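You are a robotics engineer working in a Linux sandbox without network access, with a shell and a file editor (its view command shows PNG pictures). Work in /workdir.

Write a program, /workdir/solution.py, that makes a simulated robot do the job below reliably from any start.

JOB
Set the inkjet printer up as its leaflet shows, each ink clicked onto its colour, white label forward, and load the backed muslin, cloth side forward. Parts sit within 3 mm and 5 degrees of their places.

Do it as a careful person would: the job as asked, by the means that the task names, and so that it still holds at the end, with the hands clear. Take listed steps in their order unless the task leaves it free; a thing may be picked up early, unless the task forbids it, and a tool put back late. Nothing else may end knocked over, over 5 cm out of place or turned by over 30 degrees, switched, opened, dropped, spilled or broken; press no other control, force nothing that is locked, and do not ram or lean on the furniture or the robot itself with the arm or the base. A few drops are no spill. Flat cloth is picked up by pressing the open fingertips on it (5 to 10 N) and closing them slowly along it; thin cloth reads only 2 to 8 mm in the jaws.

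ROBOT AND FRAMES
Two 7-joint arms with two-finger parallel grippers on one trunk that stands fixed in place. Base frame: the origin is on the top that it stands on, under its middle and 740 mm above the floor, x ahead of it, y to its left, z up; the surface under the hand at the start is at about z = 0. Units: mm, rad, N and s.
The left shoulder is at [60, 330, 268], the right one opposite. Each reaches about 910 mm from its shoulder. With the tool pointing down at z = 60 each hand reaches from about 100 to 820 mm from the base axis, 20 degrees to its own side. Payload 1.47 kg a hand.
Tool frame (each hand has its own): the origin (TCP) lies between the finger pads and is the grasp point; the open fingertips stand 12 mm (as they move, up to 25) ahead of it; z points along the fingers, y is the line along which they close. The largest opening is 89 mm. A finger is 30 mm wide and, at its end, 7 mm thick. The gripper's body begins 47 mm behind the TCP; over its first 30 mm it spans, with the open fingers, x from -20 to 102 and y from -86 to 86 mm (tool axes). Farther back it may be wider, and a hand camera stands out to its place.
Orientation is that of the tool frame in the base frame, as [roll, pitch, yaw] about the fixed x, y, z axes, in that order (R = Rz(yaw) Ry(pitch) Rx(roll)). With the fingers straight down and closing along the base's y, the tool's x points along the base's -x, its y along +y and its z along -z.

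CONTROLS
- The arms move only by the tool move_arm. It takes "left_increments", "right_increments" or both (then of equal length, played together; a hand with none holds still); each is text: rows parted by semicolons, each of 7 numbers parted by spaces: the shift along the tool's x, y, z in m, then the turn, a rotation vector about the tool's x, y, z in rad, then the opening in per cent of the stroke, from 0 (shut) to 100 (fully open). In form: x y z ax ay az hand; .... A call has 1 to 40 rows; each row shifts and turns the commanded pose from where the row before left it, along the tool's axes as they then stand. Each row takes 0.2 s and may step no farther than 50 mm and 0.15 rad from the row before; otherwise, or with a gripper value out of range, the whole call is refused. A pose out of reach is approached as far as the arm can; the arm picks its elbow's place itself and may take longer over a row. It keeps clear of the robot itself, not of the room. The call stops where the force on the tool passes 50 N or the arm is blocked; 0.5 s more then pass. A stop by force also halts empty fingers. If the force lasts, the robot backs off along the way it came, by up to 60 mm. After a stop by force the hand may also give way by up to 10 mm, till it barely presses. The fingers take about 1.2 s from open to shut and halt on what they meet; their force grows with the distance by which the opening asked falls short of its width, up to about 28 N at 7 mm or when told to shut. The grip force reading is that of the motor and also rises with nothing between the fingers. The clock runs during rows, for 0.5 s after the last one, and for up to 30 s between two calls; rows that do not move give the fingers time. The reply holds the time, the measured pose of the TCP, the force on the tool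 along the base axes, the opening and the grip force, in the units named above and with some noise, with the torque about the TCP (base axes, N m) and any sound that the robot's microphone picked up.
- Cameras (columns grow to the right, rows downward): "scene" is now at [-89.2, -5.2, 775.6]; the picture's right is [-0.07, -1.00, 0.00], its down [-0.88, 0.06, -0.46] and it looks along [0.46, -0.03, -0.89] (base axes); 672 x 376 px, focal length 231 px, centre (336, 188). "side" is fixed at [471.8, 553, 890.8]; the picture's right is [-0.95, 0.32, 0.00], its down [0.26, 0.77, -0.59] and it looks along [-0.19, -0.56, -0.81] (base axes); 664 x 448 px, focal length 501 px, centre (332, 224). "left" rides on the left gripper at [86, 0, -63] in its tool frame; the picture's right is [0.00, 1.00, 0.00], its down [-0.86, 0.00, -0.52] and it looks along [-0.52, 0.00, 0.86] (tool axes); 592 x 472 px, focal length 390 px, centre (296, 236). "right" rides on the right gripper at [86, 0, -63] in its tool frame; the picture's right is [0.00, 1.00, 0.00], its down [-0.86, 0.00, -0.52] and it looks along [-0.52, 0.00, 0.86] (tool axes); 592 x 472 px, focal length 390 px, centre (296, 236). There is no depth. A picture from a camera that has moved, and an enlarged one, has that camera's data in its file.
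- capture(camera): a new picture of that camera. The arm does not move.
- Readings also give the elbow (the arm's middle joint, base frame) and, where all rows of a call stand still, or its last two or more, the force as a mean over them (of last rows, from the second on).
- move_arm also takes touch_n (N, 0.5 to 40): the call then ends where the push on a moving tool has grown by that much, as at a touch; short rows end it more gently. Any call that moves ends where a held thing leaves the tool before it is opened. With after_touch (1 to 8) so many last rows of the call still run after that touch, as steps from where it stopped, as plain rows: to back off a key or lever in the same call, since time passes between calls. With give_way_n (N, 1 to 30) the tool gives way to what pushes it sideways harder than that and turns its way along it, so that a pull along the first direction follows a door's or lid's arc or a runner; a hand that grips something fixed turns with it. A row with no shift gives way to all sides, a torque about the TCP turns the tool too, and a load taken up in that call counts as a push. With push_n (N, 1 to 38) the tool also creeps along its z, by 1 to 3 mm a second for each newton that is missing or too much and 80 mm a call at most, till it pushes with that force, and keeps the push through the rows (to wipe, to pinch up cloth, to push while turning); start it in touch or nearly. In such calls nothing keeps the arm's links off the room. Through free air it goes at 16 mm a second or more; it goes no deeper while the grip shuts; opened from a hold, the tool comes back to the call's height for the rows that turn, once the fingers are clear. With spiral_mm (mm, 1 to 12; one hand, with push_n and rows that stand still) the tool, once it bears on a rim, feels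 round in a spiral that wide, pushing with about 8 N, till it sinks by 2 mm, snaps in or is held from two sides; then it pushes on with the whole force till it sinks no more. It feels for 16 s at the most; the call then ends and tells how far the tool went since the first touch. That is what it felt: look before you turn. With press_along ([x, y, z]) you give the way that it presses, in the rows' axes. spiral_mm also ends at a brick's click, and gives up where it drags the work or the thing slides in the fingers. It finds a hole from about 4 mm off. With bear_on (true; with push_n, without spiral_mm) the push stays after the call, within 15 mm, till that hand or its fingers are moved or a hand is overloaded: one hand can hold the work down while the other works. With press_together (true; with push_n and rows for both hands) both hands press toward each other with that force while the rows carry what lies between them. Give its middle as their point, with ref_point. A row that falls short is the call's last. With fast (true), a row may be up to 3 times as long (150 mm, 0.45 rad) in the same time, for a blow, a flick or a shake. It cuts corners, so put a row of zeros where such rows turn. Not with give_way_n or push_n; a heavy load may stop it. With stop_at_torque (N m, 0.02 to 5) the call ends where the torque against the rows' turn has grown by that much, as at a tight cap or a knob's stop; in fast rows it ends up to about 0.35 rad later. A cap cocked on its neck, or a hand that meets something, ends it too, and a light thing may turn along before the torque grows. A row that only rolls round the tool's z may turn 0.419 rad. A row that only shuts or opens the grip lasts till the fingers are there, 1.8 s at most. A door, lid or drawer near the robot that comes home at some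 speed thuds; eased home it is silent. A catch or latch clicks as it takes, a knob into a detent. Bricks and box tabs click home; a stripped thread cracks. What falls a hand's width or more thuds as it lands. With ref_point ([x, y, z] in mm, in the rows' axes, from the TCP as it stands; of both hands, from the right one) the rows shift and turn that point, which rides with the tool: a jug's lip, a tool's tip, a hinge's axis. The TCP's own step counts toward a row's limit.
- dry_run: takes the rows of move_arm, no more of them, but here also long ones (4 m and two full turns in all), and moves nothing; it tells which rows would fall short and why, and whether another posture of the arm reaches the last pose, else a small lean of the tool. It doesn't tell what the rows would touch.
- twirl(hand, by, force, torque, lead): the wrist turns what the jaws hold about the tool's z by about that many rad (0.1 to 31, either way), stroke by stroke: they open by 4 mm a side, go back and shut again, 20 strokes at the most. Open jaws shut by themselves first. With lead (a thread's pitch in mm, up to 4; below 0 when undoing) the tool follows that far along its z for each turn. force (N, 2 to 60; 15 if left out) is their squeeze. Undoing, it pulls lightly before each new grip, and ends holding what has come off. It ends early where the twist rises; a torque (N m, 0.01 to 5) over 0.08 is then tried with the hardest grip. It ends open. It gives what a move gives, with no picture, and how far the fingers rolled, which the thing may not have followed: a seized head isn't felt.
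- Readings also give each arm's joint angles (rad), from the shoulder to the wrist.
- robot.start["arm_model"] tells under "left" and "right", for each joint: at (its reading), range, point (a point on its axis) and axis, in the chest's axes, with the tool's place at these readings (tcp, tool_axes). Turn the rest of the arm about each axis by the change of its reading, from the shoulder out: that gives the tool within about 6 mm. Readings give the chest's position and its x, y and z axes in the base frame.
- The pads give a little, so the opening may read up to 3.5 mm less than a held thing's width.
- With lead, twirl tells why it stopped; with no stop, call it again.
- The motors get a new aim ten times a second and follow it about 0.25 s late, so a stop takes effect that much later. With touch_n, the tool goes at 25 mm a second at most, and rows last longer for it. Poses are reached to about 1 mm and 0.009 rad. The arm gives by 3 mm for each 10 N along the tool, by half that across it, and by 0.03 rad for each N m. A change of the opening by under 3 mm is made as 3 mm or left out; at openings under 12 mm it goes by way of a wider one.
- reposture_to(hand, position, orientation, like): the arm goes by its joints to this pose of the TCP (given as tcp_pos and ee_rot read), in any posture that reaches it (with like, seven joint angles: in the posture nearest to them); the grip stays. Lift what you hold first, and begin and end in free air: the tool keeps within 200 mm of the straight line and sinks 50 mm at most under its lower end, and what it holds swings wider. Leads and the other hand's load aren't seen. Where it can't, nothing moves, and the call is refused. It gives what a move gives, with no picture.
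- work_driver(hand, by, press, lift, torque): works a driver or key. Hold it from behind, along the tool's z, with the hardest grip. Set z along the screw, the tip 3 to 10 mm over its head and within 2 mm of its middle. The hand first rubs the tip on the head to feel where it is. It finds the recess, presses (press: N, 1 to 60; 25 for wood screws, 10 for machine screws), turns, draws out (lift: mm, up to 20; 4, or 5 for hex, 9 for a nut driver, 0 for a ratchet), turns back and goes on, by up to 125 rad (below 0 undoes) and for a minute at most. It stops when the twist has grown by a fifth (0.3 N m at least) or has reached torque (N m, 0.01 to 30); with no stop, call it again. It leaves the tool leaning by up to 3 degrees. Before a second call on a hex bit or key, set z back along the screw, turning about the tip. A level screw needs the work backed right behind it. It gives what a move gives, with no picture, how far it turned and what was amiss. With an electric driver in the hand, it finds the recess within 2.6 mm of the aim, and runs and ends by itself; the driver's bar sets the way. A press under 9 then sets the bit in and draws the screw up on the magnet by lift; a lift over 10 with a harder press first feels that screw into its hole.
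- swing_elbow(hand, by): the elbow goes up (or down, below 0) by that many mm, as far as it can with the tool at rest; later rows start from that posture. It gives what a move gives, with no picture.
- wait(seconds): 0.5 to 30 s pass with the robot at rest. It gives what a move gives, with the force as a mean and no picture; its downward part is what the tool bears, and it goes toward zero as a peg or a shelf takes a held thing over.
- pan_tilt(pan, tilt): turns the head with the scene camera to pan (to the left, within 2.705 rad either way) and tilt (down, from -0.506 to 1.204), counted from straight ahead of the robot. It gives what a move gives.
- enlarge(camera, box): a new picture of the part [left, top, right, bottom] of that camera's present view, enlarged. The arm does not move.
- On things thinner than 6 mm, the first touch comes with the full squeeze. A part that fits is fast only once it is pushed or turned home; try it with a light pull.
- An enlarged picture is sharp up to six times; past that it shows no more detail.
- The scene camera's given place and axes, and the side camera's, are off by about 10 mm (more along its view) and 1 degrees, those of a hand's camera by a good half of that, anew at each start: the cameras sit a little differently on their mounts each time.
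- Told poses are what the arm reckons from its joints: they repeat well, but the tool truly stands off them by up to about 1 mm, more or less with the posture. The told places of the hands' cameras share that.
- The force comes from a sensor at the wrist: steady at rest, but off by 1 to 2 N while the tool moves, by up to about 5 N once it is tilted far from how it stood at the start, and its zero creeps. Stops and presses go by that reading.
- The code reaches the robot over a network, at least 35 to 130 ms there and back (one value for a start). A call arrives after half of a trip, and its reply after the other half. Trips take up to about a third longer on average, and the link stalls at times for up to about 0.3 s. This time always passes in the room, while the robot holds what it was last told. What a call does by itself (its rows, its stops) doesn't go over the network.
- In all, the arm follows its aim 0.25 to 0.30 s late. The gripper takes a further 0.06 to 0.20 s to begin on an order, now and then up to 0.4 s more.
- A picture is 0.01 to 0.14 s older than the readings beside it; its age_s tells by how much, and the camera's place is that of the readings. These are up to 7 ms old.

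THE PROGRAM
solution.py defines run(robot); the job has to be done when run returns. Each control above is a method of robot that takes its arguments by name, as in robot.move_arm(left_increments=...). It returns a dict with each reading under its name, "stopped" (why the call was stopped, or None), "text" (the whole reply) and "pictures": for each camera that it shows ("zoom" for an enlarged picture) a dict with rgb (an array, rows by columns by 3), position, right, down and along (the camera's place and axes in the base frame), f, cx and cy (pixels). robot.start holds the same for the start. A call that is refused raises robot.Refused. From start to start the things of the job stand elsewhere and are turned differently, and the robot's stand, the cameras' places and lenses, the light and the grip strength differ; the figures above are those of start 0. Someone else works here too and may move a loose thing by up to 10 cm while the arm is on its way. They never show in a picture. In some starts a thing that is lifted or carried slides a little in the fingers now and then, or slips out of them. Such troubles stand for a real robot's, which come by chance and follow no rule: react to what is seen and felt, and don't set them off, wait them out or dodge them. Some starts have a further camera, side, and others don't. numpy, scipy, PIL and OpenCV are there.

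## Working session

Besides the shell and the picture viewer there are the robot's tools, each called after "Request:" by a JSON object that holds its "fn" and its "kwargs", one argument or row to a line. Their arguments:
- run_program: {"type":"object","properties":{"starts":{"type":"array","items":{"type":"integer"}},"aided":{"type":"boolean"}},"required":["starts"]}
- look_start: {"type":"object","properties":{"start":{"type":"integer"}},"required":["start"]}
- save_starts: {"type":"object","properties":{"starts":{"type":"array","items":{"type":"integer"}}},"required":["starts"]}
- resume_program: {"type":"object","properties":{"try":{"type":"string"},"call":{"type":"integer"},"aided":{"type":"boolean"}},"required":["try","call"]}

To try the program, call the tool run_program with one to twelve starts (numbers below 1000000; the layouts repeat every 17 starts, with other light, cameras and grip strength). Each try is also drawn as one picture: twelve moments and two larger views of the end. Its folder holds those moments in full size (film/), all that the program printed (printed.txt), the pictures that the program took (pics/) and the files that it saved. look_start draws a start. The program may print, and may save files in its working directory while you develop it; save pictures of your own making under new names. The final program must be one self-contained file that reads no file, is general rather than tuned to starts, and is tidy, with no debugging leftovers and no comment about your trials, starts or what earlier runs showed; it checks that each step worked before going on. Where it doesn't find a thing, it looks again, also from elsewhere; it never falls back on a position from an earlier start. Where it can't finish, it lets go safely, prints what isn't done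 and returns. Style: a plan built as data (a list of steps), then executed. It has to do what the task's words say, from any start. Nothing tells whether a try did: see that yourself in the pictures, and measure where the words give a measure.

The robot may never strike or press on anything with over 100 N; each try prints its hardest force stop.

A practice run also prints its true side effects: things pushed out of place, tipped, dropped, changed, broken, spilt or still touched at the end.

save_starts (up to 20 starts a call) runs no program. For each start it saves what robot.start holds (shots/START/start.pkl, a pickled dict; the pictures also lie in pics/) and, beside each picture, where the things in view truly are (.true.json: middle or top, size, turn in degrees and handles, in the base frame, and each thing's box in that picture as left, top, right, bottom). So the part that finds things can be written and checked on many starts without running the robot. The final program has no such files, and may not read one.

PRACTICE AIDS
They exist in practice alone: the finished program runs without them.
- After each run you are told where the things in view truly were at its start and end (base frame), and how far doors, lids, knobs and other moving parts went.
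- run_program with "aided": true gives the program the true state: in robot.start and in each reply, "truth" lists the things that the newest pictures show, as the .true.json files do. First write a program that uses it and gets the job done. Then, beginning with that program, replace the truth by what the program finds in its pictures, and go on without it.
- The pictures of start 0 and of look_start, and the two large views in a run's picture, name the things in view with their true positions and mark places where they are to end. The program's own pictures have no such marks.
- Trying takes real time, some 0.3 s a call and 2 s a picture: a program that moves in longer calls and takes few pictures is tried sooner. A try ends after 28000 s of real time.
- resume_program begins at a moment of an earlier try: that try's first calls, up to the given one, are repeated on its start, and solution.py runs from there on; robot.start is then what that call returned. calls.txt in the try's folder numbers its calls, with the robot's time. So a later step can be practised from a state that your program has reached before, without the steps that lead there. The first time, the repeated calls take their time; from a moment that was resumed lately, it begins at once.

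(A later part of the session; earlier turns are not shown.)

```bash
cd /workdir; python3 -c "
import json,glob
for s in range(17):
    seen={}
    for f in glob.glob(f'shots/{s}/pics/*.true.json'):
        for t in json.load(open(f))['things']:
            seen[t['name']]=t
    print('---',s)
    for n,t in sorted(seen.items()):
        print('  ',n,t.get('centre'),t.get('size'),t.get('yaw'),t.get('tilt'),t.get('foot_top_z'),[k for k in t if k not in ('name','centre','size','yaw','tilt','foot_top_z','box')])
"; python3 -c "import numpy,scipy,cv2,PIL;print(numpy.__version__,scipy.__version__,cv2.__version__,PIL.__version__)"; python3 -c "import torch" ; python3 -c "import matplotlib"; python3 -c "import mujoco"; which gcc g++
```

```text
--- 0
   backed muslin sheet [397.0, 262.0, 80.0] [105.0, 1.0, 148.0] -91.0 2 [6.0, 154.0] []
   black ink cartridge [306.0, -252.0, 26.0] [14.0, 42.0, 40.0] -95.0 0 [6.0, 46.0] []
   blue ink cartridge [291.0, -282.0, 13.0] [14.0, 42.0, 40.0] 62.0 90 [6.0, 21.0] []
   feed roller [436.0, -333.0, 22.0] [212.0, 23.0, 23.0] -95.0 9 [9.0, 35.0] []
   green t-shirt [326.0, -612.0, 32.0] None None None None ['corners', 'top_z', 'own_corners', 'lies_open', 'neck']
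   grey ink cartridge [239.0, -246.0, 26.0] [14.0, 42.0, 40.0] -95.0 0 [6.0, 46.0] []
   inkjet printer [305.0, -24.0, 48.0] [290.0, 195.0, 95.0] 2.0 0 [0.0, 95.0] []
   pink ink cartridge [254.0, -473.0, 7.0] [14.0, 42.0, 40.0] -66.0 90 [0.0, 15.0] []
   print head [371.0, -287.0, 17.0] [111.0, 49.0, 22.0] -95.0 0 [6.0, 28.0] []
   printer cover [282.0, 264.0, 16.0] [227.0, 137.0, 19.0] -91.0 0 [6.0, 25.0] []
   red ink cartridge [222.0, -373.0, 13.0] [14.0, 42.0, 40.0] 95.0 90 [6.0, 21.0] []
   sheet support [445.0, 261.0, 59.0] [120.0, 4.0, 105.0] -91.0 0 [6.0, 111.0] []
   waste ink pad [154.0, -418.0, 22.0] [36.0, 46.0, 44.0] -153.0 0 [0.0, 44.0] []
   yellow ink cartridge [294.0, -391.0, 26.0] [14.0, 42.0, 40.0] -95.0 0 [6.0, 46.0] []
--- 1
   backed muslin sheet [392.0, 470.0, 80.0] [105.0, 1.0, 148.0] -90.0 2 [6.0, 154.0] []
   black ink cartridge [306.0, -59.0, 26.0] [14.0, 42.0, 40.0] -89.0 0 [6.0, 46.0] []
   blue ink cartridge [308.0, -129.0, 26.0] [14.0, 42.0, 40.0] -89.0 0 [6.0, 46.0] []
   feed roller [444.0, -126.0, 22.0] [212.0, 23.0, 23.0] -89.0 9 [9.0, 35.0] []
   green t-shirt [326.0, -412.0, 32.0] None None None None ['corners', 'top_z', 'own_corners', 'lies_open', 'neck']
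   grey ink cartridge [170.0, -52.0, 7.0] [14.0, 42.0, 40.0] -56.0 90 [0.0, 15.0] []
   ink tank board [340.0, -129.0, 15.0] [250.0, 280.0, 30.0] -89.0 0 [0.0, 30.0] []
   inkjet printer [280.0, 166.0, 48.0] [290.0, 195.0, 95.0] -90.0 0 [0.0, 95.0] []
   pink ink cartridge [120.0, -213.0, 7.0] [14.0, 42.0, 40.0] 128.0 90 [0.0, 15.0] []
   print head [374.0, -88.0, 17.0] [111.0, 49.0, 22.0] -89.0 0 [6.0, 28.0] []
   printer cover [277.0, 470.0, 16.0] [227.0, 137.0, 19.0] -90.0 0 [6.0, 25.0] []
   printer leaflet [615.0, -152.0, 133.0] [420.0, 193.0, 265.0] -90.0 0 [0.0, 265.0] []
   red ink cartridge [239.0, -198.0, 13.0] [14.0, 42.0, 40.0] 87.0 90 [6.0, 21.0] []
   sheet support [440.0, 470.0, 59.0] [120.0, 4.0, 105.0] -90.0 0 [6.0, 111.0] []
   waste ink pad [247.0, -130.0, 28.0] [36.0, 46.0, 44.0] -8.0 0 [6.0, 50.0] []
   yellow ink cartridge [350.0, -209.0, 13.0] [14.0, 42.0, 40.0] 19.0 90 [6.0, 21.0] []
--- 2
   backed muslin sheet [397.0, 270.0, 80.0] [105.0, 1.0, 148.0] -91.0 2 [6.0, 154.0] []
   black ink cartridge [303.0, -260.0, 26.0] [14.0, 42.0, 40.0] -90.0 0 [6.0, 46.0] []
   blue ink cartridge [303.0, -330.0, 26.0] [14.0, 42.0, 40.0] -90.0 0 [6.0, 46.0] []
   feed roller [440.0, -330.0, 22.0] [212.0, 23.0, 23.0] -90.0 9 [9.0, 35.0] []
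   green t-shirt [326.0, -612.0, 32.0] None None None None ['corners', 'top_z', 'own_corners', 'lies_open', 'neck']
   grey ink cartridge [151.0, -414.0, 7.0] [14.0, 42.0, 40.0] 4.0 90 [0.0, 15.0] []
   ink tank board [335.0, -330.0, 15.0] [250.0, 280.0, 30.0] -90.0 0 [0.0, 30.0] []
   inkjet printer [321.0, -27.0, 48.0] [290.0, 195.0, 95.0] -85.0 0 [0.0, 95.0] []
   pink ink cartridge [293.0, -474.0, 20.0] [14.0, 42.0, 40.0] 95.0 0 [0.0, 40.0] []
   print head [370.0, -290.0, 17.0] [111.0, 49.0, 22.0] -90.0 0 [6.0, 28.0] []
   printer cover [282.0, 272.0, 16.0] [227.0, 137.0, 19.0] -91.0 0 [6.0, 25.0] []
   printer leaflet [607.0, -331.0, 133.0] [420.0, 193.0, 265.0] -92.0 0 [0.0, 265.0] []
   red ink cartridge [232.0, -258.0, 13.0] [14.0, 42.0, 40.0] 82.0 90 [6.0, 21.0] []
   sheet support [445.0, 269.0, 59.0] [120.0, 4.0, 105.0] -91.0 0 [6.0, 111.0] []
   waste ink pad [370.0, -400.0, 28.0] [36.0, 46.0, 44.0] -90.0 0 [6.0, 50.0] []
   yellow ink cartridge [257.0, -371.0, 13.0] [14.0, 42.0, 40.0] -21.0 90 [6.0, 21.0] []
--- 3
   backed muslin sheet [392.0, 470.0, 80.0] [105.0, 1.0, 148.0] -90.0 2 [6.0, 154.0] []
   black ink cartridge [303.0, -60.0, 26.0] [14.0, 42.0, 40.0] -90.0 0 [6.0, 46.0] []
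   blue ink cartridge [307.0, -177.0, 13.0] [14.0, 42.0, 40.0] -9.0 90 [6.0, 21.0] []
   feed roller [440.0, -130.0, 22.0] [212.0, 23.0, 23.0] -90.0 9 [9.0, 35.0] []
   grey ink cartridge [102.0, -52.0, 7.0] [14.0, 42.0, 40.0] 92.0 90 [0.0, 15.0] []
   ink tank board [335.0, -130.0, 15.0] [250.0, 280.0, 30.0] -90.0 0 [0.0, 30.0] []
   inkjet printer [298.0, 161.0, 48.0] [290.0, 195.0, 95.0] -91.0 0 [0.0, 95.0] []
   pink ink cartridge [254.0, -140.0, 13.0] [14.0, 42.0, 40.0] 9.0 90 [6.0, 21.0] []
   print head [370.0, -90.0, 17.0] [111.0, 49.0, 22.0] -90.0 0 [6.0, 28.0] []
   printer cover [277.0, 470.0, 16.0] [227.0, 137.0, 19.0] -90.0 0 [6.0, 25.0] []
   printer cover board [335.0, 470.0, 17.0] [250.0, 280.0, 34.0] -90.0 0 [0.0, 34.0] []
   printer leaflet [599.0, -85.0, 133.0] [420.0, 193.0, 265.0] -87.0 0 [0.0, 265.0] []
   red ink cartridge [234.0, -70.0, 13.0] [14.0, 42.0, 40.0] 96.0 90 [6.0, 21.0] []
   sheet support [440.0, 470.0, 59.0] [120.0, 4.0, 105.0] -90.0 0 [6.0, 111.0] []
   waste ink pad [370.0, -200.0, 28.0] [36.0, 46.0, 44.0] -90.0 0 [6.0, 50.0] []
   yellow ink cartridge [171.0, -232.0, 7.0] [14.0, 42.0, 40.0] -129.0 90 [0.0, 15.0] []
--- 4
   backed muslin sheet [394.0, 269.0, 80.0] [105.0, 1.0, 148.0] -89.0 2 [6.0, 154.0] []
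   black ink cartridge [313.0, -250.0, 13.0] [14.0, 42.0, 40.0] -157.0 90 [6.0, 21.0] []
   blue ink cartridge [303.0, -330.0, 26.0] [14.0, 42.0, 40.0] -90.0 0 [6.0, 46.0] []
   feed roller [440.0, -330.0, 22.0] [212.0, 23.0, 23.0] -90.0 9 [9.0, 35.0] []
   grey ink cartridge [233.0, -288.0, 13.0] [14.0, 42.0, 40.0] -72.0 90 [6.0, 21.0] []
   ink tank board [335.0, -330.0, 15.0] [250.0, 280.0, 30.0] -90.0 0 [0.0, 30.0] []
   inkjet printer [338.0, -40.0, 48.0] [290.0, 195.0, 95.0] -88.0 0 [0.0, 95.0] []
   pink ink cartridge [109.0, -503.0, 7.0] [14.0, 42.0, 40.0] -44.0 90 [0.0, 15.0] []
   print head [370.0, -290.0, 17.0] [111.0, 49.0, 22.0] -90.0 0 [6.0, 28.0] []
   printer cover [278.0, 268.0, 16.0] [227.0, 137.0, 19.0] -89.0 0 [6.0, 25.0] []
   printer cover board [336.0, 269.0, 17.0] [250.0, 280.0, 34.0] -89.0 0 [0.0, 34.0] []
   printer leaflet [590.0, -351.0, 133.0] [420.0, 193.0, 265.0] -89.0 0 [0.0, 265.0] []
   red ink cartridge [232.0, -395.0, 13.0] [14.0, 42.0, 40.0] 21.0 90 [6.0, 21.0] []
   sheet support [441.0, 270.0, 59.0] [120.0, 4.0, 105.0] -89.0 0 [6.0, 111.0] []
   waste ink pad [369.0, -421.0, 28.0] [36.0, 46.0, 44.0] -139.0 0 [6.0, 50.0] []
   yellow ink cartridge [280.0, -429.0, 13.0] [14.0, 42.0, 40.0] 103.0 90 [6.0, 21.0] []
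--- 5
   backed muslin sheet [391.0, 356.0, 80.0] [105.0, 1.0, 148.0] -96.0 2 [6.0, 154.0] []
   black ink cartridge [269.0, -176.0, 13.0] [14.0, 42.0, 40.0] -58.0 90 [6.0, 21.0] []
   blue ink cartridge [292.0, -260.0, 13.0] [14.0, 42.0, 40.0] 88.0 90 [6.0, 21.0] []
   feed roller [440.0, -230.0, 22.0] [212.0, 23.0, 23.0] -90.0 9 [9.0, 35.0] []
   green t-shirt [326.0, -512.0, 32.0] None None None None ['corners', 'top_z', 'own_corners', 'lies_open', 'neck']
   grey ink cartridge [213.0, -237.0, 26.0] [14.0, 42.0, 40.0] -9.0 0 [6.0, 46.0] []
   ink tank board [335.0, -230.0, 15.0] [250.0, 280.0, 30.0] -90.0 0 [0.0, 30.0] []
   inkjet printer [307.0, 48.0, 48.0] [290.0, 195.0, 95.0] -14.0 0 [0.0, 95.0] []
   pink ink cartridge [246.0, -256.0, 13.0] [14.0, 42.0, 40.0] -10.0 90 [6.0, 21.0] []
   print head [370.0, -190.0, 17.0] [111.0, 49.0, 22.0] -90.0 0 [6.0, 28.0] []
   printer cover [276.0, 368.0, 16.0] [227.0, 137.0, 19.0] -96.0 0 [6.0, 25.0] []
   printer leaflet [609.0, -188.0, 133.0] [420.0, 193.0, 265.0] -92.0 0 [0.0, 265.0] []
   red ink cartridge [64.0, -224.0, 7.0] [14.0, 42.0, 40.0] -87.0 90 [0.0, 15.0] []
   sheet support [438.0, 352.0, 59.0] [120.0, 4.0, 105.0] -96.0 0 [6.0, 111.0] []
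   waste ink pad [232.0, -322.0, 28.0] [36.0, 46.0, 44.0] -109.0 0 [6.0, 50.0] []
   yellow ink cartridge [328.0, -321.0, 13.0] [14.0, 42.0, 40.0] 88.0 90 [6.0, 21.0] []
--- 6
   backed muslin sheet [342.0, 120.0, 80.0] [105.0, 1.0, 148.0] -90.0 2 [6.0, 154.0] []
   black ink cartridge [253.0, -410.0, 26.0] [14.0, 42.0, 40.0] -90.0 0 [6.0, 46.0] []
   blue ink cartridge [238.0, -525.0, 13.0] [14.0, 42.0, 40.0] -28.0 90 [6.0, 21.0] []
   feed roller [390.0, -480.0, 22.0] [212.0, 23.0, 23.0] -90.0 9 [9.0, 35.0] []
   green t-shirt [276.0, -762.0, 32.0] None None None None ['corners', 'top_z', 'own_corners', 'lies_open', 'neck']
   grey ink cartridge [160.0, -433.0, 26.0] [14.0, 42.0, 40.0] -2.0 0 [6.0, 46.0] []
   inkjet printer [257.0, -179.0, 48.0] [290.0, 195.0, 95.0] -85.0 0 [0.0, 95.0] []
   pink ink cartridge [189.0, -565.0, 13.0] [14.0, 42.0, 40.0] 0.0 90 [6.0, 21.0] []
   print head [300.0, -459.0, 17.0] [111.0, 49.0, 22.0] -180.0 0 [6.0, 28.0] []
   printer cover [227.0, 120.0, 16.0] [227.0, 137.0, 19.0] -90.0 0 [6.0, 25.0] []
   printer cover board [285.0, 120.0, 17.0] [250.0, 280.0, 34.0] -90.0 0 [0.0, 34.0] []
   red ink cartridge [83.0, -616.0, 7.0] [14.0, 42.0, 40.0] -102.0 90 [0.0, 15.0] []
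   sheet support [390.0, 120.0, 59.0] [120.0, 4.0, 105.0] -90.0 0 [6.0, 111.0] []
   waste ink pad [320.0, -550.0, 28.0] [36.0, 46.0, 44.0] -90.0 0 [6.0, 50.0] []
   yellow ink cartridge [188.0, -501.0, 13.0] [14.0, 42.0, 40.0] 66.0 90 [6.0, 21.0] []
--- 7
   backed muslin sheet [399.0, 469.0, 80.0] [105.0, 1.0, 148.0] -82.0 2 [6.0, 154.0] []
   black ink cartridge [338.0, -67.0, 13.0] [14.0, 42.0, 40.0] -9.0 90 [6.0, 21.0] []
   blue ink cartridge [323.0, -130.0, 26.0] [14.0, 42.0, 40.0] -90.0 0 [6.0, 46.0] []
   feed roller [460.0, -130.0, 22.0] [212.0, 23.0, 23.0] -90.0 9 [9.0, 35.0] []
   grey ink cartridge [77.0, -183.0, 7.0] [14.0, 42.0, 40.0] -35.0 90 [0.0, 15.0] []
   ink tank board [355.0, -130.0, 15.0] [250.0, 280.0, 30.0] -90.0 0 [0.0, 30.0] []
   inkjet printer [311.0, 148.0, 48.0] [290.0, 195.0, 95.0] -174.0 0 [0.0, 95.0] []
   pink ink cartridge [293.0, -170.0, 13.0] [14.0, 42.0, 40.0] 30.0 90 [6.0, 21.0] []
   print head [390.0, -90.0, 17.0] [111.0, 49.0, 22.0] -90.0 0 [6.0, 28.0] []
   printer cover [285.0, 453.0, 16.0] [227.0, 137.0, 19.0] -82.0 0 [6.0, 25.0] []
   printer cover board [342.0, 461.0, 17.0] [250.0, 280.0, 34.0] -82.0 0 [0.0, 34.0] []
   printer leaflet [609.0, -150.0, 133.0] [420.0, 193.0, 265.0] -91.0 0 [0.0, 265.0] []
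   red ink cartridge [88.0, -54.0, 7.0] [14.0, 42.0, 40.0] 130.0 90 [0.0, 15.0] []
   sheet support [446.0, 475.0, 59.0] [120.0, 4.0, 105.0] -82.0 0 [6.0, 111.0] []
   waste ink pad [202.0, -295.0, 22.0] [36.0, 46.0, 44.0] -94.0 0 [0.0, 44.0] []
   yellow ink cartridge [365.0, -222.0, 13.0] [14.0, 42.0, 40.0] 0.0 90 [6.0, 21.0] []
--- 8
   backed muslin sheet [342.0, 420.0, 80.0] [105.0, 1.0, 148.0] -90.0 2 [6.0, 154.0] []
   black ink cartridge [253.0, -110.0, 26.0] [14.0, 42.0, 40.0] -90.0 0 [6.0, 46.0] []
   blue ink cartridge [253.0, -180.0, 26.0] [14.0, 42.0, 40.0] -90.0 0 [6.0, 46.0] []
   feed roller [390.0, -180.0, 22.0] [212.0, 23.0, 23.0] -90.0 9 [9.0, 35.0] []
   grey ink cartridge [237.0, -267.0, 13.0] [14.0, 42.0, 40.0] 76.0 90 [6.0, 21.0] []
   ink tank board [285.0, -180.0, 15.0] [250.0, 280.0, 30.0] -90.0 0 [0.0, 30.0] []
   inkjet printer [269.0, 112.0, 48.0] [290.0, 195.0, 95.0] -89.0 0 [0.0, 95.0] []
   pink ink cartridge [179.0, -270.0, 13.0] [14.0, 42.0, 40.0] -140.0 90 [6.0, 21.0] []
   print head [320.0, -140.0, 17.0] [111.0, 49.0, 22.0] -90.0 0 [6.0, 28.0] []
   printer cover [227.0, 420.0, 16.0] [227.0, 137.0, 19.0] -90.0 0 [6.0, 25.0] []
   printer cover board [285.0, 420.0, 17.0] [250.0, 280.0, 34.0] -90.0 0 [0.0, 34.0] []
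   printer leaflet [548.0, -186.0, 133.0] [420.0, 193.0, 265.0] -87.0 0 [0.0, 265.0] []
   red ink cartridge [178.0, -113.0, 13.0] [14.0, 42.0, 40.0] 134.0 90 [6.0, 21.0] []
   sheet support [390.0, 420.0, 59.0] [120.0, 4.0, 105.0] -90.0 0 [6.0, 111.0] []
   waste ink pad [298.0, -263.0, 28.0] [36.0, 46.0, 44.0] -169.0 0 [6.0, 50.0] []
   yellow ink cartridge [18.0, -213.0, 7.0] [14.0, 42.0, 40.0] 34.0 90 [0.0, 15.0] []
--- 9
   backed muslin sheet [400.0, 435.0, 80.0] [105.0, 1.0, 148.0] -93.0 2 [6.0, 154.0] []
   black ink cartridge [303.0, -60.0, 26.0] [14.0, 42.0, 40.0] -90.0 0 [6.0, 46.0] []
   blue ink cartridge [306.0, -101.0, 13.0] [14.0, 42.0, 40.0] 41.0 90 [6.0, 21.0] []
   feed roller [440.0, -130.0, 22.0] [212.0, 23.0, 23.0] -90.0 9 [9.0, 35.0] []
   grey ink cartridge [263.0, -299.0, 7.0] [14.0, 42.0, 40.0] -84.0 90 [0.0, 15.0] []
   ink tank board [335.0, -130.0, 15.0] [250.0, 280.0, 30.0] -90.0 0 [0.0, 30.0] []
   inkjet printer [322.0, 155.0, 48.0] [290.0, 195.0, 95.0] 11.0 0 [0.0, 95.0] []
   pink ink cartridge [81.0, -220.0, 7.0] [14.0, 42.0, 40.0] 59.0 90 [0.0, 15.0] []
   print head [384.0, -100.0, 17.0] [111.0, 49.0, 22.0] 88.0 0 [6.0, 28.0] []
   printer cover [285.0, 441.0, 16.0] [227.0, 137.0, 19.0] -93.0 0 [6.0, 25.0] []
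   printer cover board [343.0, 438.0, 17.0] [250.0, 280.0, 34.0] -93.0 0 [0.0, 34.0] []
   printer leaflet [603.0, -161.0, 133.0] [420.0, 193.0, 265.0] -89.0 0 [0.0, 265.0] []
   red ink cartridge [239.0, -107.0, 13.0] [14.0, 42.0, 40.0] 71.0 90 [6.0, 21.0] []
   sheet support [448.0, 432.0, 59.0] [120.0, 4.0, 105.0] -93.0 0 [6.0, 111.0] []
   waste ink pad [370.0, -200.0, 28.0] [36.0, 46.0, 44.0] -90.0 0 [6.0, 50.0] []
   yellow ink cartridge [238.0, -210.0, 13.0] [14.0, 42.0, 40.0] 41.0 90 [6.0, 21.0] []
--- 10
   backed muslin sheet [342.0, 320.0, 80.0] [105.0, 1.0, 148.0] -90.0 2 [6.0, 154.0] []
   black ink cartridge [254.0, -203.0, 26.0] [14.0, 42.0, 40.0] -88.0 0 [6.0, 46.0] []
   blue ink cartridge [256.0, -273.0, 26.0] [14.0, 42.0, 40.0] -88.0 0 [6.0, 46.0] []
   feed roller [393.0, -270.0, 22.0] [212.0, 23.0, 23.0] -89.0 9 [9.0, 35.0] []
   grey ink cartridge [44.0, -194.0, 7.0] [14.0, 42.0, 40.0] -3.0 90 [0.0, 15.0] []
   ink tank board [288.0, -272.0, 15.0] [250.0, 280.0, 30.0] -88.0 0 [0.0, 30.0] []
   inkjet printer [267.0, 31.0, 48.0] [290.0, 195.0, 95.0] 165.0 0 [0.0, 95.0] []
   pink ink cartridge [265.0, -345.0, 13.0] [14.0, 42.0, 40.0] 44.0 90 [6.0, 21.0] []
   print head [322.0, -232.0, 17.0] [111.0, 49.0, 22.0] -88.0 0 [6.0, 28.0] []
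   printer cover [227.0, 320.0, 16.0] [227.0, 137.0, 19.0] -90.0 0 [6.0, 25.0] []
   printer cover board [285.0, 320.0, 17.0] [250.0, 280.0, 34.0] -90.0 0 [0.0, 34.0] []
   printer leaflet [554.0, -311.0, 133.0] [420.0, 193.0, 265.0] -90.0 0 [0.0, 265.0] []
   red ink cartridge [200.0, -364.0, 13.0] [14.0, 42.0, 40.0] -13.0 90 [6.0, 21.0] []
   sheet support [390.0, 320.0, 59.0] [120.0, 4.0, 105.0] -90.0 0 [6.0, 111.0] []
   waste ink pad [325.0, -341.0, 28.0] [36.0, 46.0, 44.0] -88.0 0 [6.0, 50.0] []
   yellow ink cartridge [195.0, -242.0, 13.0] [14.0, 42.0, 40.0] 46.0 90 [6.0, 21.0] []
--- 11
   backed muslin sheet [342.0, 320.0, 80.0] [105.0, 1.0, 148.0] -90.0 2 [6.0, 154.0] []
   black ink cartridge [216.0, -203.0, 13.0] [14.0, 42.0, 40.0] -51.0 90 [6.0, 21.0] []
   blue ink cartridge [238.0, -257.0, 13.0] [14.0, 42.0, 40.0] 84.0 90 [6.0, 21.0] []
   feed roller [390.0, -280.0, 22.0] [212.0, 23.0, 23.0] -90.0 9 [9.0, 35.0] []
   grey ink cartridge [239.0, -346.0, 13.0] [14.0, 42.0, 40.0] 121.0 90 [6.0, 21.0] []
   ink tank board [285.0, -280.0, 15.0] [250.0, 280.0, 30.0] -90.0 0 [0.0, 30.0] []
   inkjet printer [225.0, 28.0, 48.0] [290.0, 195.0, 95.0] -93.0 0 [0.0, 95.0] []
   print head [320.0, -240.0, 17.0] [111.0, 49.0, 22.0] -90.0 0 [6.0, 28.0] []
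   printer cover [227.0, 320.0, 16.0] [227.0, 137.0, 19.0] -90.0 0 [6.0, 25.0] []
   printer leaflet [559.0, -251.0, 133.0] [420.0, 193.0, 265.0] -92.0 0 [0.0, 265.0] []
   red ink cartridge [194.0, -333.0, 13.0] [14.0, 42.0, 40.0] 10.0 90 [6.0, 21.0] []
   sheet support [390.0, 320.0, 59.0] [120.0, 4.0, 105.0] -90.0 0 [6.0, 111.0] []
   waste ink pad [255.0, -432.0, 22.0] [36.0, 46.0, 44.0] 173.0 0 [0.0, 44.0] []
   yellow ink cartridge [196.0, -461.0, 7.0] [14.0, 42.0, 40.0] 96.0 90 [0.0, 15.0] []
--- 12
   backed muslin sheet [392.0, 270.0, 80.0] [105.0, 1.0, 148.0] -90.0 2 [6.0, 154.0] []
   black ink cartridge [303.0, -260.0, 26.0] [14.0, 42.0, 40.0] -90.0 0 [6.0, 46.0] []
   blue ink cartridge [303.0, -330.0, 26.0] [14.0, 42.0, 40.0] -90.0 0 [6.0, 46.0] []
   feed roller [440.0, -330.0, 22.0] [212.0, 23.0, 23.0] -90.0 9 [9.0, 35.0] []
   green t-shirt [326.0, -612.0, 32.0] None None None None ['corners', 'top_z', 'own_corners', 'lies_open', 'neck']
   grey ink cartridge [144.0, -244.0, 7.0] [14.0, 42.0, 40.0] -178.0 90 [0.0, 15.0] []
   ink tank board [335.0, -330.0, 15.0] [250.0, 280.0, 30.0] -90.0 0 [0.0, 30.0] []
   inkjet printer [292.0, -23.0, 48.0] [290.0, 195.0, 95.0] -93.0 0 [0.0, 95.0] []
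   pink ink cartridge [79.0, -435.0, 7.0] [14.0, 42.0, 40.0] 11.0 90 [0.0, 15.0] []
   print head [370.0, -290.0, 17.0] [111.0, 49.0, 22.0] -90.0 0 [6.0, 28.0] []
   printer cover [277.0, 270.0, 16.0] [227.0, 137.0, 19.0] -90.0 0 [6.0, 25.0] []
   printer leaflet [613.0, -366.0, 133.0] [420.0, 193.0, 265.0] -89.0 0 [0.0, 265.0] []
   red ink cartridge [239.0, -252.0, 13.0] [14.0, 42.0, 40.0] 37.0 90 [6.0, 21.0] []
   sheet support [440.0, 270.0, 59.0] [120.0, 4.0, 105.0] -90.0 0 [6.0, 111.0] []
   waste ink pad [238.0, -329.0, 28.0] [36.0, 46.0, 44.0] -29.0 0 [6.0, 50.0] []
   yellow ink cartridge [287.0, -406.0, 13.0] [14.0, 42.0, 40.0] 65.0 90 [6.0, 21.0] []
--- 13
   backed muslin sheet [392.0, 220.0, 80.0] [105.0, 1.0, 148.0] -90.0 2 [6.0, 154.0] []
   black ink cartridge [275.0, -311.0, 13.0] [14.0, 42.0, 40.0] 59.0 90 [6.0, 21.0] []
   blue ink cartridge [309.0, -368.0, 13.0] [14.0, 42.0, 40.0] 61.0 90 [6.0, 21.0] []
   feed roller [440.0, -380.0, 22.0] [212.0, 23.0, 23.0] -90.0 9 [9.0, 35.0] []
   green t-shirt [326.0, -662.0, 32.0] None None None None ['corners', 'top_z', 'own_corners', 'lies_open', 'neck']
   grey ink cartridge [224.0, -416.0, 13.0] [14.0, 42.0, 40.0] 9.0 90 [6.0, 21.0] []
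   inkjet printer [285.0, -74.0, 48.0] [290.0, 195.0, 95.0] -86.0 0 [0.0, 95.0] []
   pink ink cartridge [124.0, -547.0, 7.0] [14.0, 42.0, 40.0] -67.0 90 [0.0, 15.0] []
   print head [370.0, -340.0, 17.0] [111.0, 49.0, 22.0] -90.0 0 [6.0, 28.0] []
   printer cover [277.0, 220.0, 16.0] [227.0, 137.0, 19.0] -90.0 0 [6.0, 25.0] []
   printer cover board [335.0, 220.0, 17.0] [250.0, 280.0, 34.0] -90.0 0 [0.0, 34.0] []
   printer leaflet [592.0, -349.0, 133.0] [420.0, 193.0, 265.0] -90.0 0 [0.0, 265.0] []
   red ink cartridge [275.0, -556.0, 7.0] [14.0, 42.0, 40.0] -168.0 90 [0.0, 15.0] []
   sheet support [440.0, 220.0, 59.0] [120.0, 4.0, 105.0] -90.0 0 [6.0, 111.0] []
   waste ink pad [315.0, -443.0, 28.0] [36.0, 46.0, 44.0] -62.0 0 [6.0, 50.0] []
   yellow ink cartridge [90.0, -472.0, 7.0] [14.0, 42.0, 40.0] 60.0 90 [0.0, 15.0] []
--- 14
   backed muslin sheet [392.0, 270.0, 80.0] [105.0, 1.0, 148.0] -90.0 2 [6.0, 154.0] []
   black ink cartridge [308.0, -251.0, 26.0] [14.0, 42.0, 40.0] -91.0 0 [6.0, 46.0] []
   blue ink cartridge [307.0, -289.0, 13.0] [14.0, 42.0, 40.0] 79.0 90 [6.0, 21.0] []
   feed roller [443.0, -325.0, 22.0] [212.0, 23.0, 23.0] -91.0 9 [9.0, 35.0] []
   green t-shirt [326.0, -612.0, 32.0] None None None None ['corners', 'top_z', 'own_corners', 'lies_open', 'neck']
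   grey ink cartridge [154.0, -411.0, 7.0] [14.0, 42.0, 40.0] -176.0 90 [0.0, 15.0] []
   ink tank board [338.0, -322.0, 15.0] [250.0, 280.0, 30.0] -91.0 0 [0.0, 30.0] []
   inkjet printer [269.0, -14.0, 48.0] [290.0, 195.0, 95.0] 159.0 0 [0.0, 95.0] []
   pink ink cartridge [234.0, -345.0, 13.0] [14.0, 42.0, 40.0] 63.0 90 [6.0, 21.0] []
   print head [374.0, -283.0, 17.0] [111.0, 49.0, 22.0] -91.0 0 [6.0, 28.0] []
   printer cover [277.0, 270.0, 16.0] [227.0, 137.0, 19.0] -90.0 0 [6.0, 25.0] []
   printer leaflet [620.0, -349.0, 133.0] [420.0, 193.0, 265.0] -90.0 0 [0.0, 265.0] []
   red ink cartridge [263.0, -521.0, 7.0] [14.0, 42.0, 40.0] 107.0 90 [0.0, 15.0] []
   sheet support [440.0, 270.0, 59.0] [120.0, 4.0, 105.0] -90.0 0 [6.0, 111.0] []
   waste ink pad [372.0, -393.0, 28.0] [36.0, 46.0, 44.0] -91.0 0 [6.0, 50.0] []
   yellow ink cartridge [242.0, -267.0, 13.0] [14.0, 42.0, 40.0] 98.0 90 [6.0, 21.0] []
--- 15
   backed muslin sheet [342.0, 270.0, 80.0] [105.0, 1.0, 148.0] -90.0 2 [6.0, 154.0] []
   black ink cartridge [253.0, -260.0, 26.0] [14.0, 42.0, 40.0] -90.0 0 [6.0, 46.0] []
   blue ink cartridge [244.0, -352.0, 13.0] [14.0, 42.0, 40.0] -47.0 90 [6.0, 21.0] []
   feed roller [390.0, -330.0, 22.0] [212.0, 23.0, 23.0] -90.0 9 [9.0, 35.0] []
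   green t-shirt [276.0, -612.0, 32.0] None None None None ['corners', 'top_z', 'own_corners', 'lies_open', 'neck']
   grey ink cartridge [185.0, -260.0, 26.0] [14.0, 42.0, 40.0] -90.0 0 [6.0, 46.0] []
   inkjet printer [291.0, -38.0, 48.0] [290.0, 195.0, 95.0] -92.0 0 [0.0, 95.0] []
   pink ink cartridge [91.0, -445.0, 7.0] [14.0, 42.0, 40.0] -144.0 90 [0.0, 15.0] []
   print head [320.0, -290.0, 17.0] [111.0, 49.0, 22.0] -90.0 0 [6.0, 28.0] []
   printer cover [227.0, 270.0, 16.0] [227.0, 137.0, 19.0] -90.0 0 [6.0, 25.0] []
   printer leaflet [559.0, -313.0, 133.0] [420.0, 193.0, 265.0] -86.0 0 [0.0, 265.0] []
   red ink cartridge [184.0, -501.0, 7.0] [14.0, 42.0, 40.0] 91.0 90 [0.0, 15.0] []
   sheet support [390.0, 270.0, 59.0] [120.0, 4.0, 105.0] -90.0 0 [6.0, 111.0] []
   waste ink pad [320.0, -400.0, 28.0] [36.0, 46.0, 44.0] -90.0 0 [6.0, 50.0] []
   yellow ink cartridge [226.0, -418.0, 13.0] [14.0, 42.0, 40.0] 88.0 90 [6.0, 21.0] []
--- 16
   backed muslin sheet [392.0, 270.0, 80.0] [105.0, 1.0, 148.0] -90.0 2 [6.0, 154.0] []
   black ink cartridge [292.0, -273.0, 13.0] [14.0, 42.0, 40.0] 58.0 90 [6.0, 21.0] []
   blue ink cartridge [303.0, -330.0, 26.0] [14.0, 42.0, 40.0] -90.0 0 [6.0, 46.0] []
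   feed roller [440.0, -330.0, 22.0] [212.0, 23.0, 23.0] -90.0 9 [9.0, 35.0] []
   green t-shirt [326.0, -612.0, 32.0] None None None None ['corners', 'top_z', 'own_corners', 'lies_open', 'neck']
   grey ink cartridge [139.0, -413.0, 7.0] [14.0, 42.0, 40.0] 98.0 90 [0.0, 15.0] []
   ink tank board [335.0, -330.0, 15.0] [250.0, 280.0, 30.0] -90.0 0 [0.0, 30.0] []
   inkjet printer [341.0, -30.0, 48.0] [290.0, 195.0, 95.0] -84.0 0 [0.0, 95.0] []
   pink ink cartridge [155.0, -245.0, 20.0] [14.0, 42.0, 40.0] 171.0 0 [0.0, 40.0] []
   print head [370.0, -290.0, 17.0] [111.0, 49.0, 22.0] -90.0 0 [6.0, 28.0] []
   printer cover [277.0, 270.0, 16.0] [227.0, 137.0, 19.0] -90.0 0 [6.0, 25.0] []
   printer leaflet [618.0, -331.0, 133.0] [420.0, 193.0, 265.0] -91.0 0 [0.0, 265.0] []
   red ink cartridge [225.0, -392.0, 13.0] [14.0, 42.0, 40.0] -24.0 90 [6.0, 21.0] []
   sheet support [440.0, 270.0, 59.0] [120.0, 4.0, 105.0] -90.0 0 [6.0, 111.0] []
   waste ink pad [370.0, -400.0, 28.0] [36.0, 46.0, 44.0] -90.0 0 [6.0, 50.0] []
   yellow ink cartridge [281.0, -487.0, 7.0] [14.0, 42.0, 40.0] -1.0 90 [0.0, 15.0] []
2.3.5 1.16.1 4.12.0 12.3.0Traceback (most recent call last):
  File "<string>", line 1, in <module>
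    import torch
ModuleNotFoundError: No module named 'torch'
Traceback (most recent call last):
  File "<string>", line 1, in <module>
    import matplotlib
ModuleNotFoundError: No module named 'matplotlib'
which: no gcc in (/usr/local/sbin:/usr/local/bin:/usr/sbin:/usr/bin:/sbin:/bin)
which: no g++ in (/usr/local/sbin:/usr/local/bin:/usr/sbin:/usr/bin:/sbin:/bin)
```

```bash
cd /workdir; mkdir -p view; python3 -c "
from PIL import Image
ims=[Image.open(f'shots/{s}/pics/000_scene.png').crop((160,40,520,300)).resize((720,520),Image.LANCZOS) for s in range(17)]
for k in range(3):
    m=Image.new('RGB',(720*3,520*2))
    for i,im in enumerate(ims[k*6:k*6+6]): m.paste(im,((i%3)*720,(i//3)*520))
    m.save(f'view/m{k}.png')
"
```

```text
(no output)
```

View /workdir/view/m0.png

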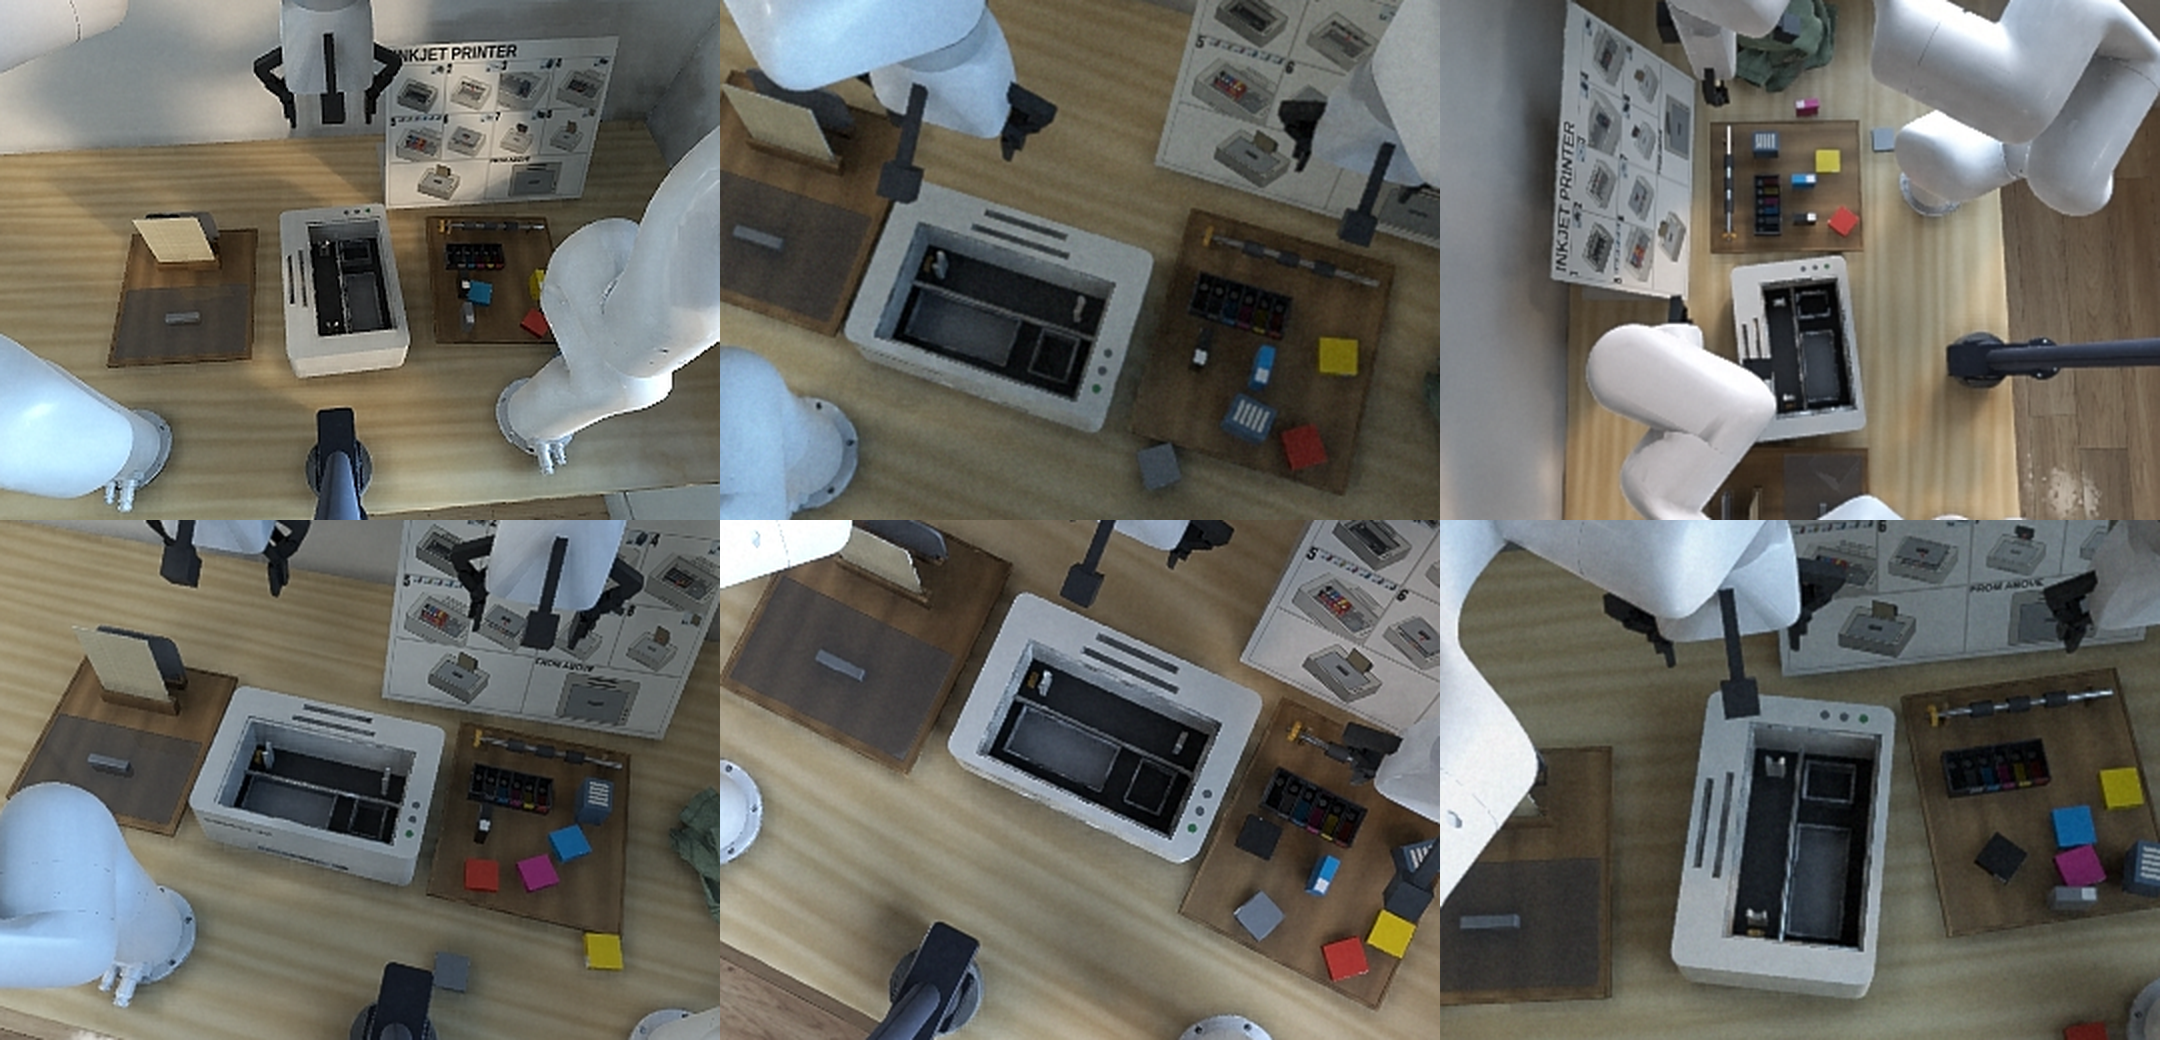

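View /workdir/view/m1.png

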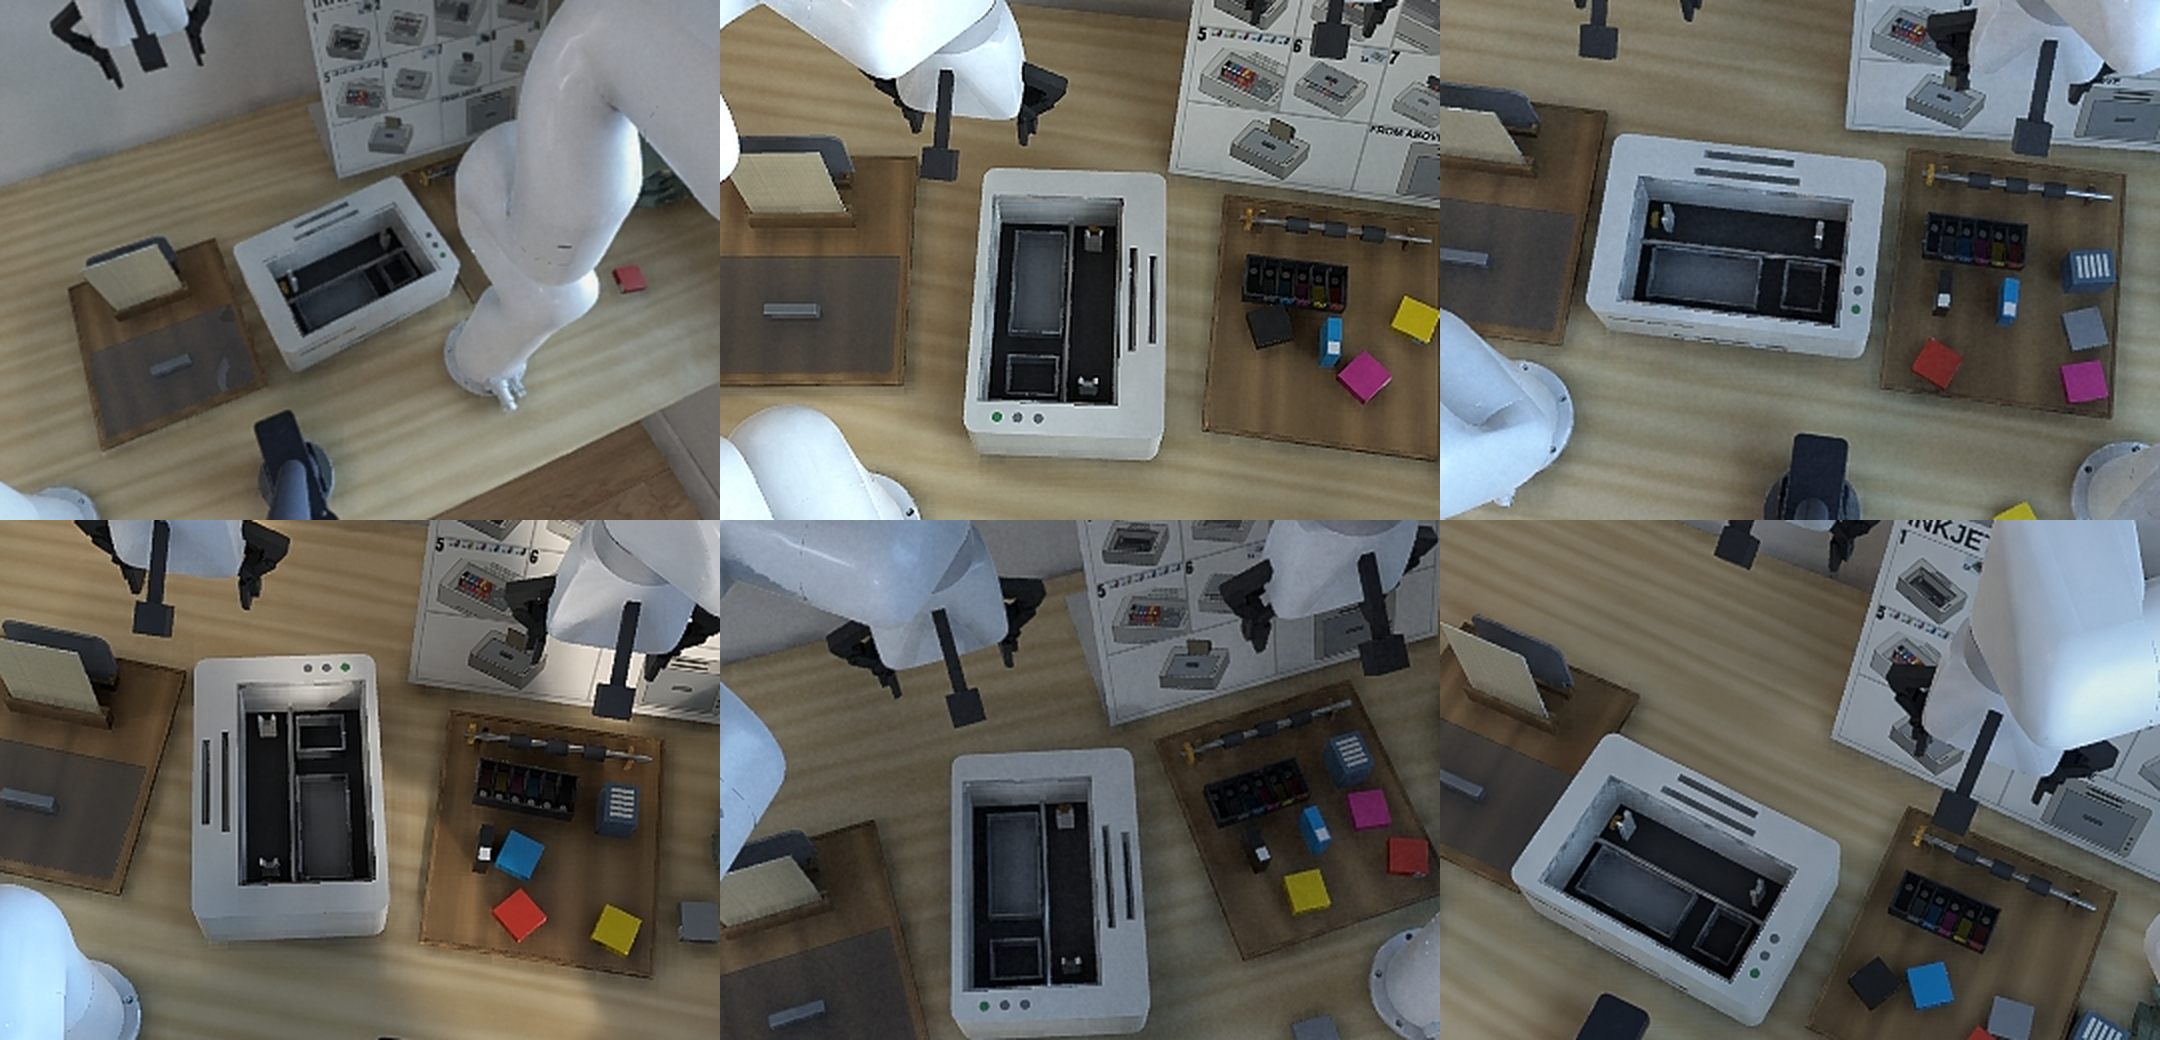

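Request:
{"fn": "look_start", "kwargs": {
  "start": 2
}}

```text
time_s: 0.0
left_tcp_pos: [462.7, 11.1, 361.6]
left_ee_rot: [-3.141, -0.002, -3.138]
left_contact_force: [0.0, 0.0, 0.0]
left_torque: [0.0, 0.0, 0.0]
left_finger_gap: 88.8
left_grip_force: 0.0
left_joint angles: [0.494, 0.138, 0.195, 1.494, -0.026, 1.513, -2.45]
left_elbow: [136.0, 277.8, 550.9]
right_tcp_pos: [422.8, -391.0, 357.2]
right_ee_rot: [3.141, 0.0, -3.14]
right_contact_force: [0.0, 0.0, 0.0]
right_torque: [0.0, 0.0, 0.0]
right_finger_gap: 88.8
right_grip_force: 0.0
right_joint angles: [-1.138, -0.539, 0.716, 2.021, 0.344, 1.546, 2.634]
right_elbow: [43.0, -210.0, 539.8]
chest position: [-0.1, 0.0, 267.8]
chest axes: [[1.0, 0.0004, 0.0], [-0.0004, 1.0, 0.0], [0.0, 0.0, 1.0]]
pictures: runs/002_start2/pics/000_scene.png, runs/002_start2/pics/000_right.png, runs/002_start2/pics/000_left.png, runs/002_start2/pics/000_side.png
```

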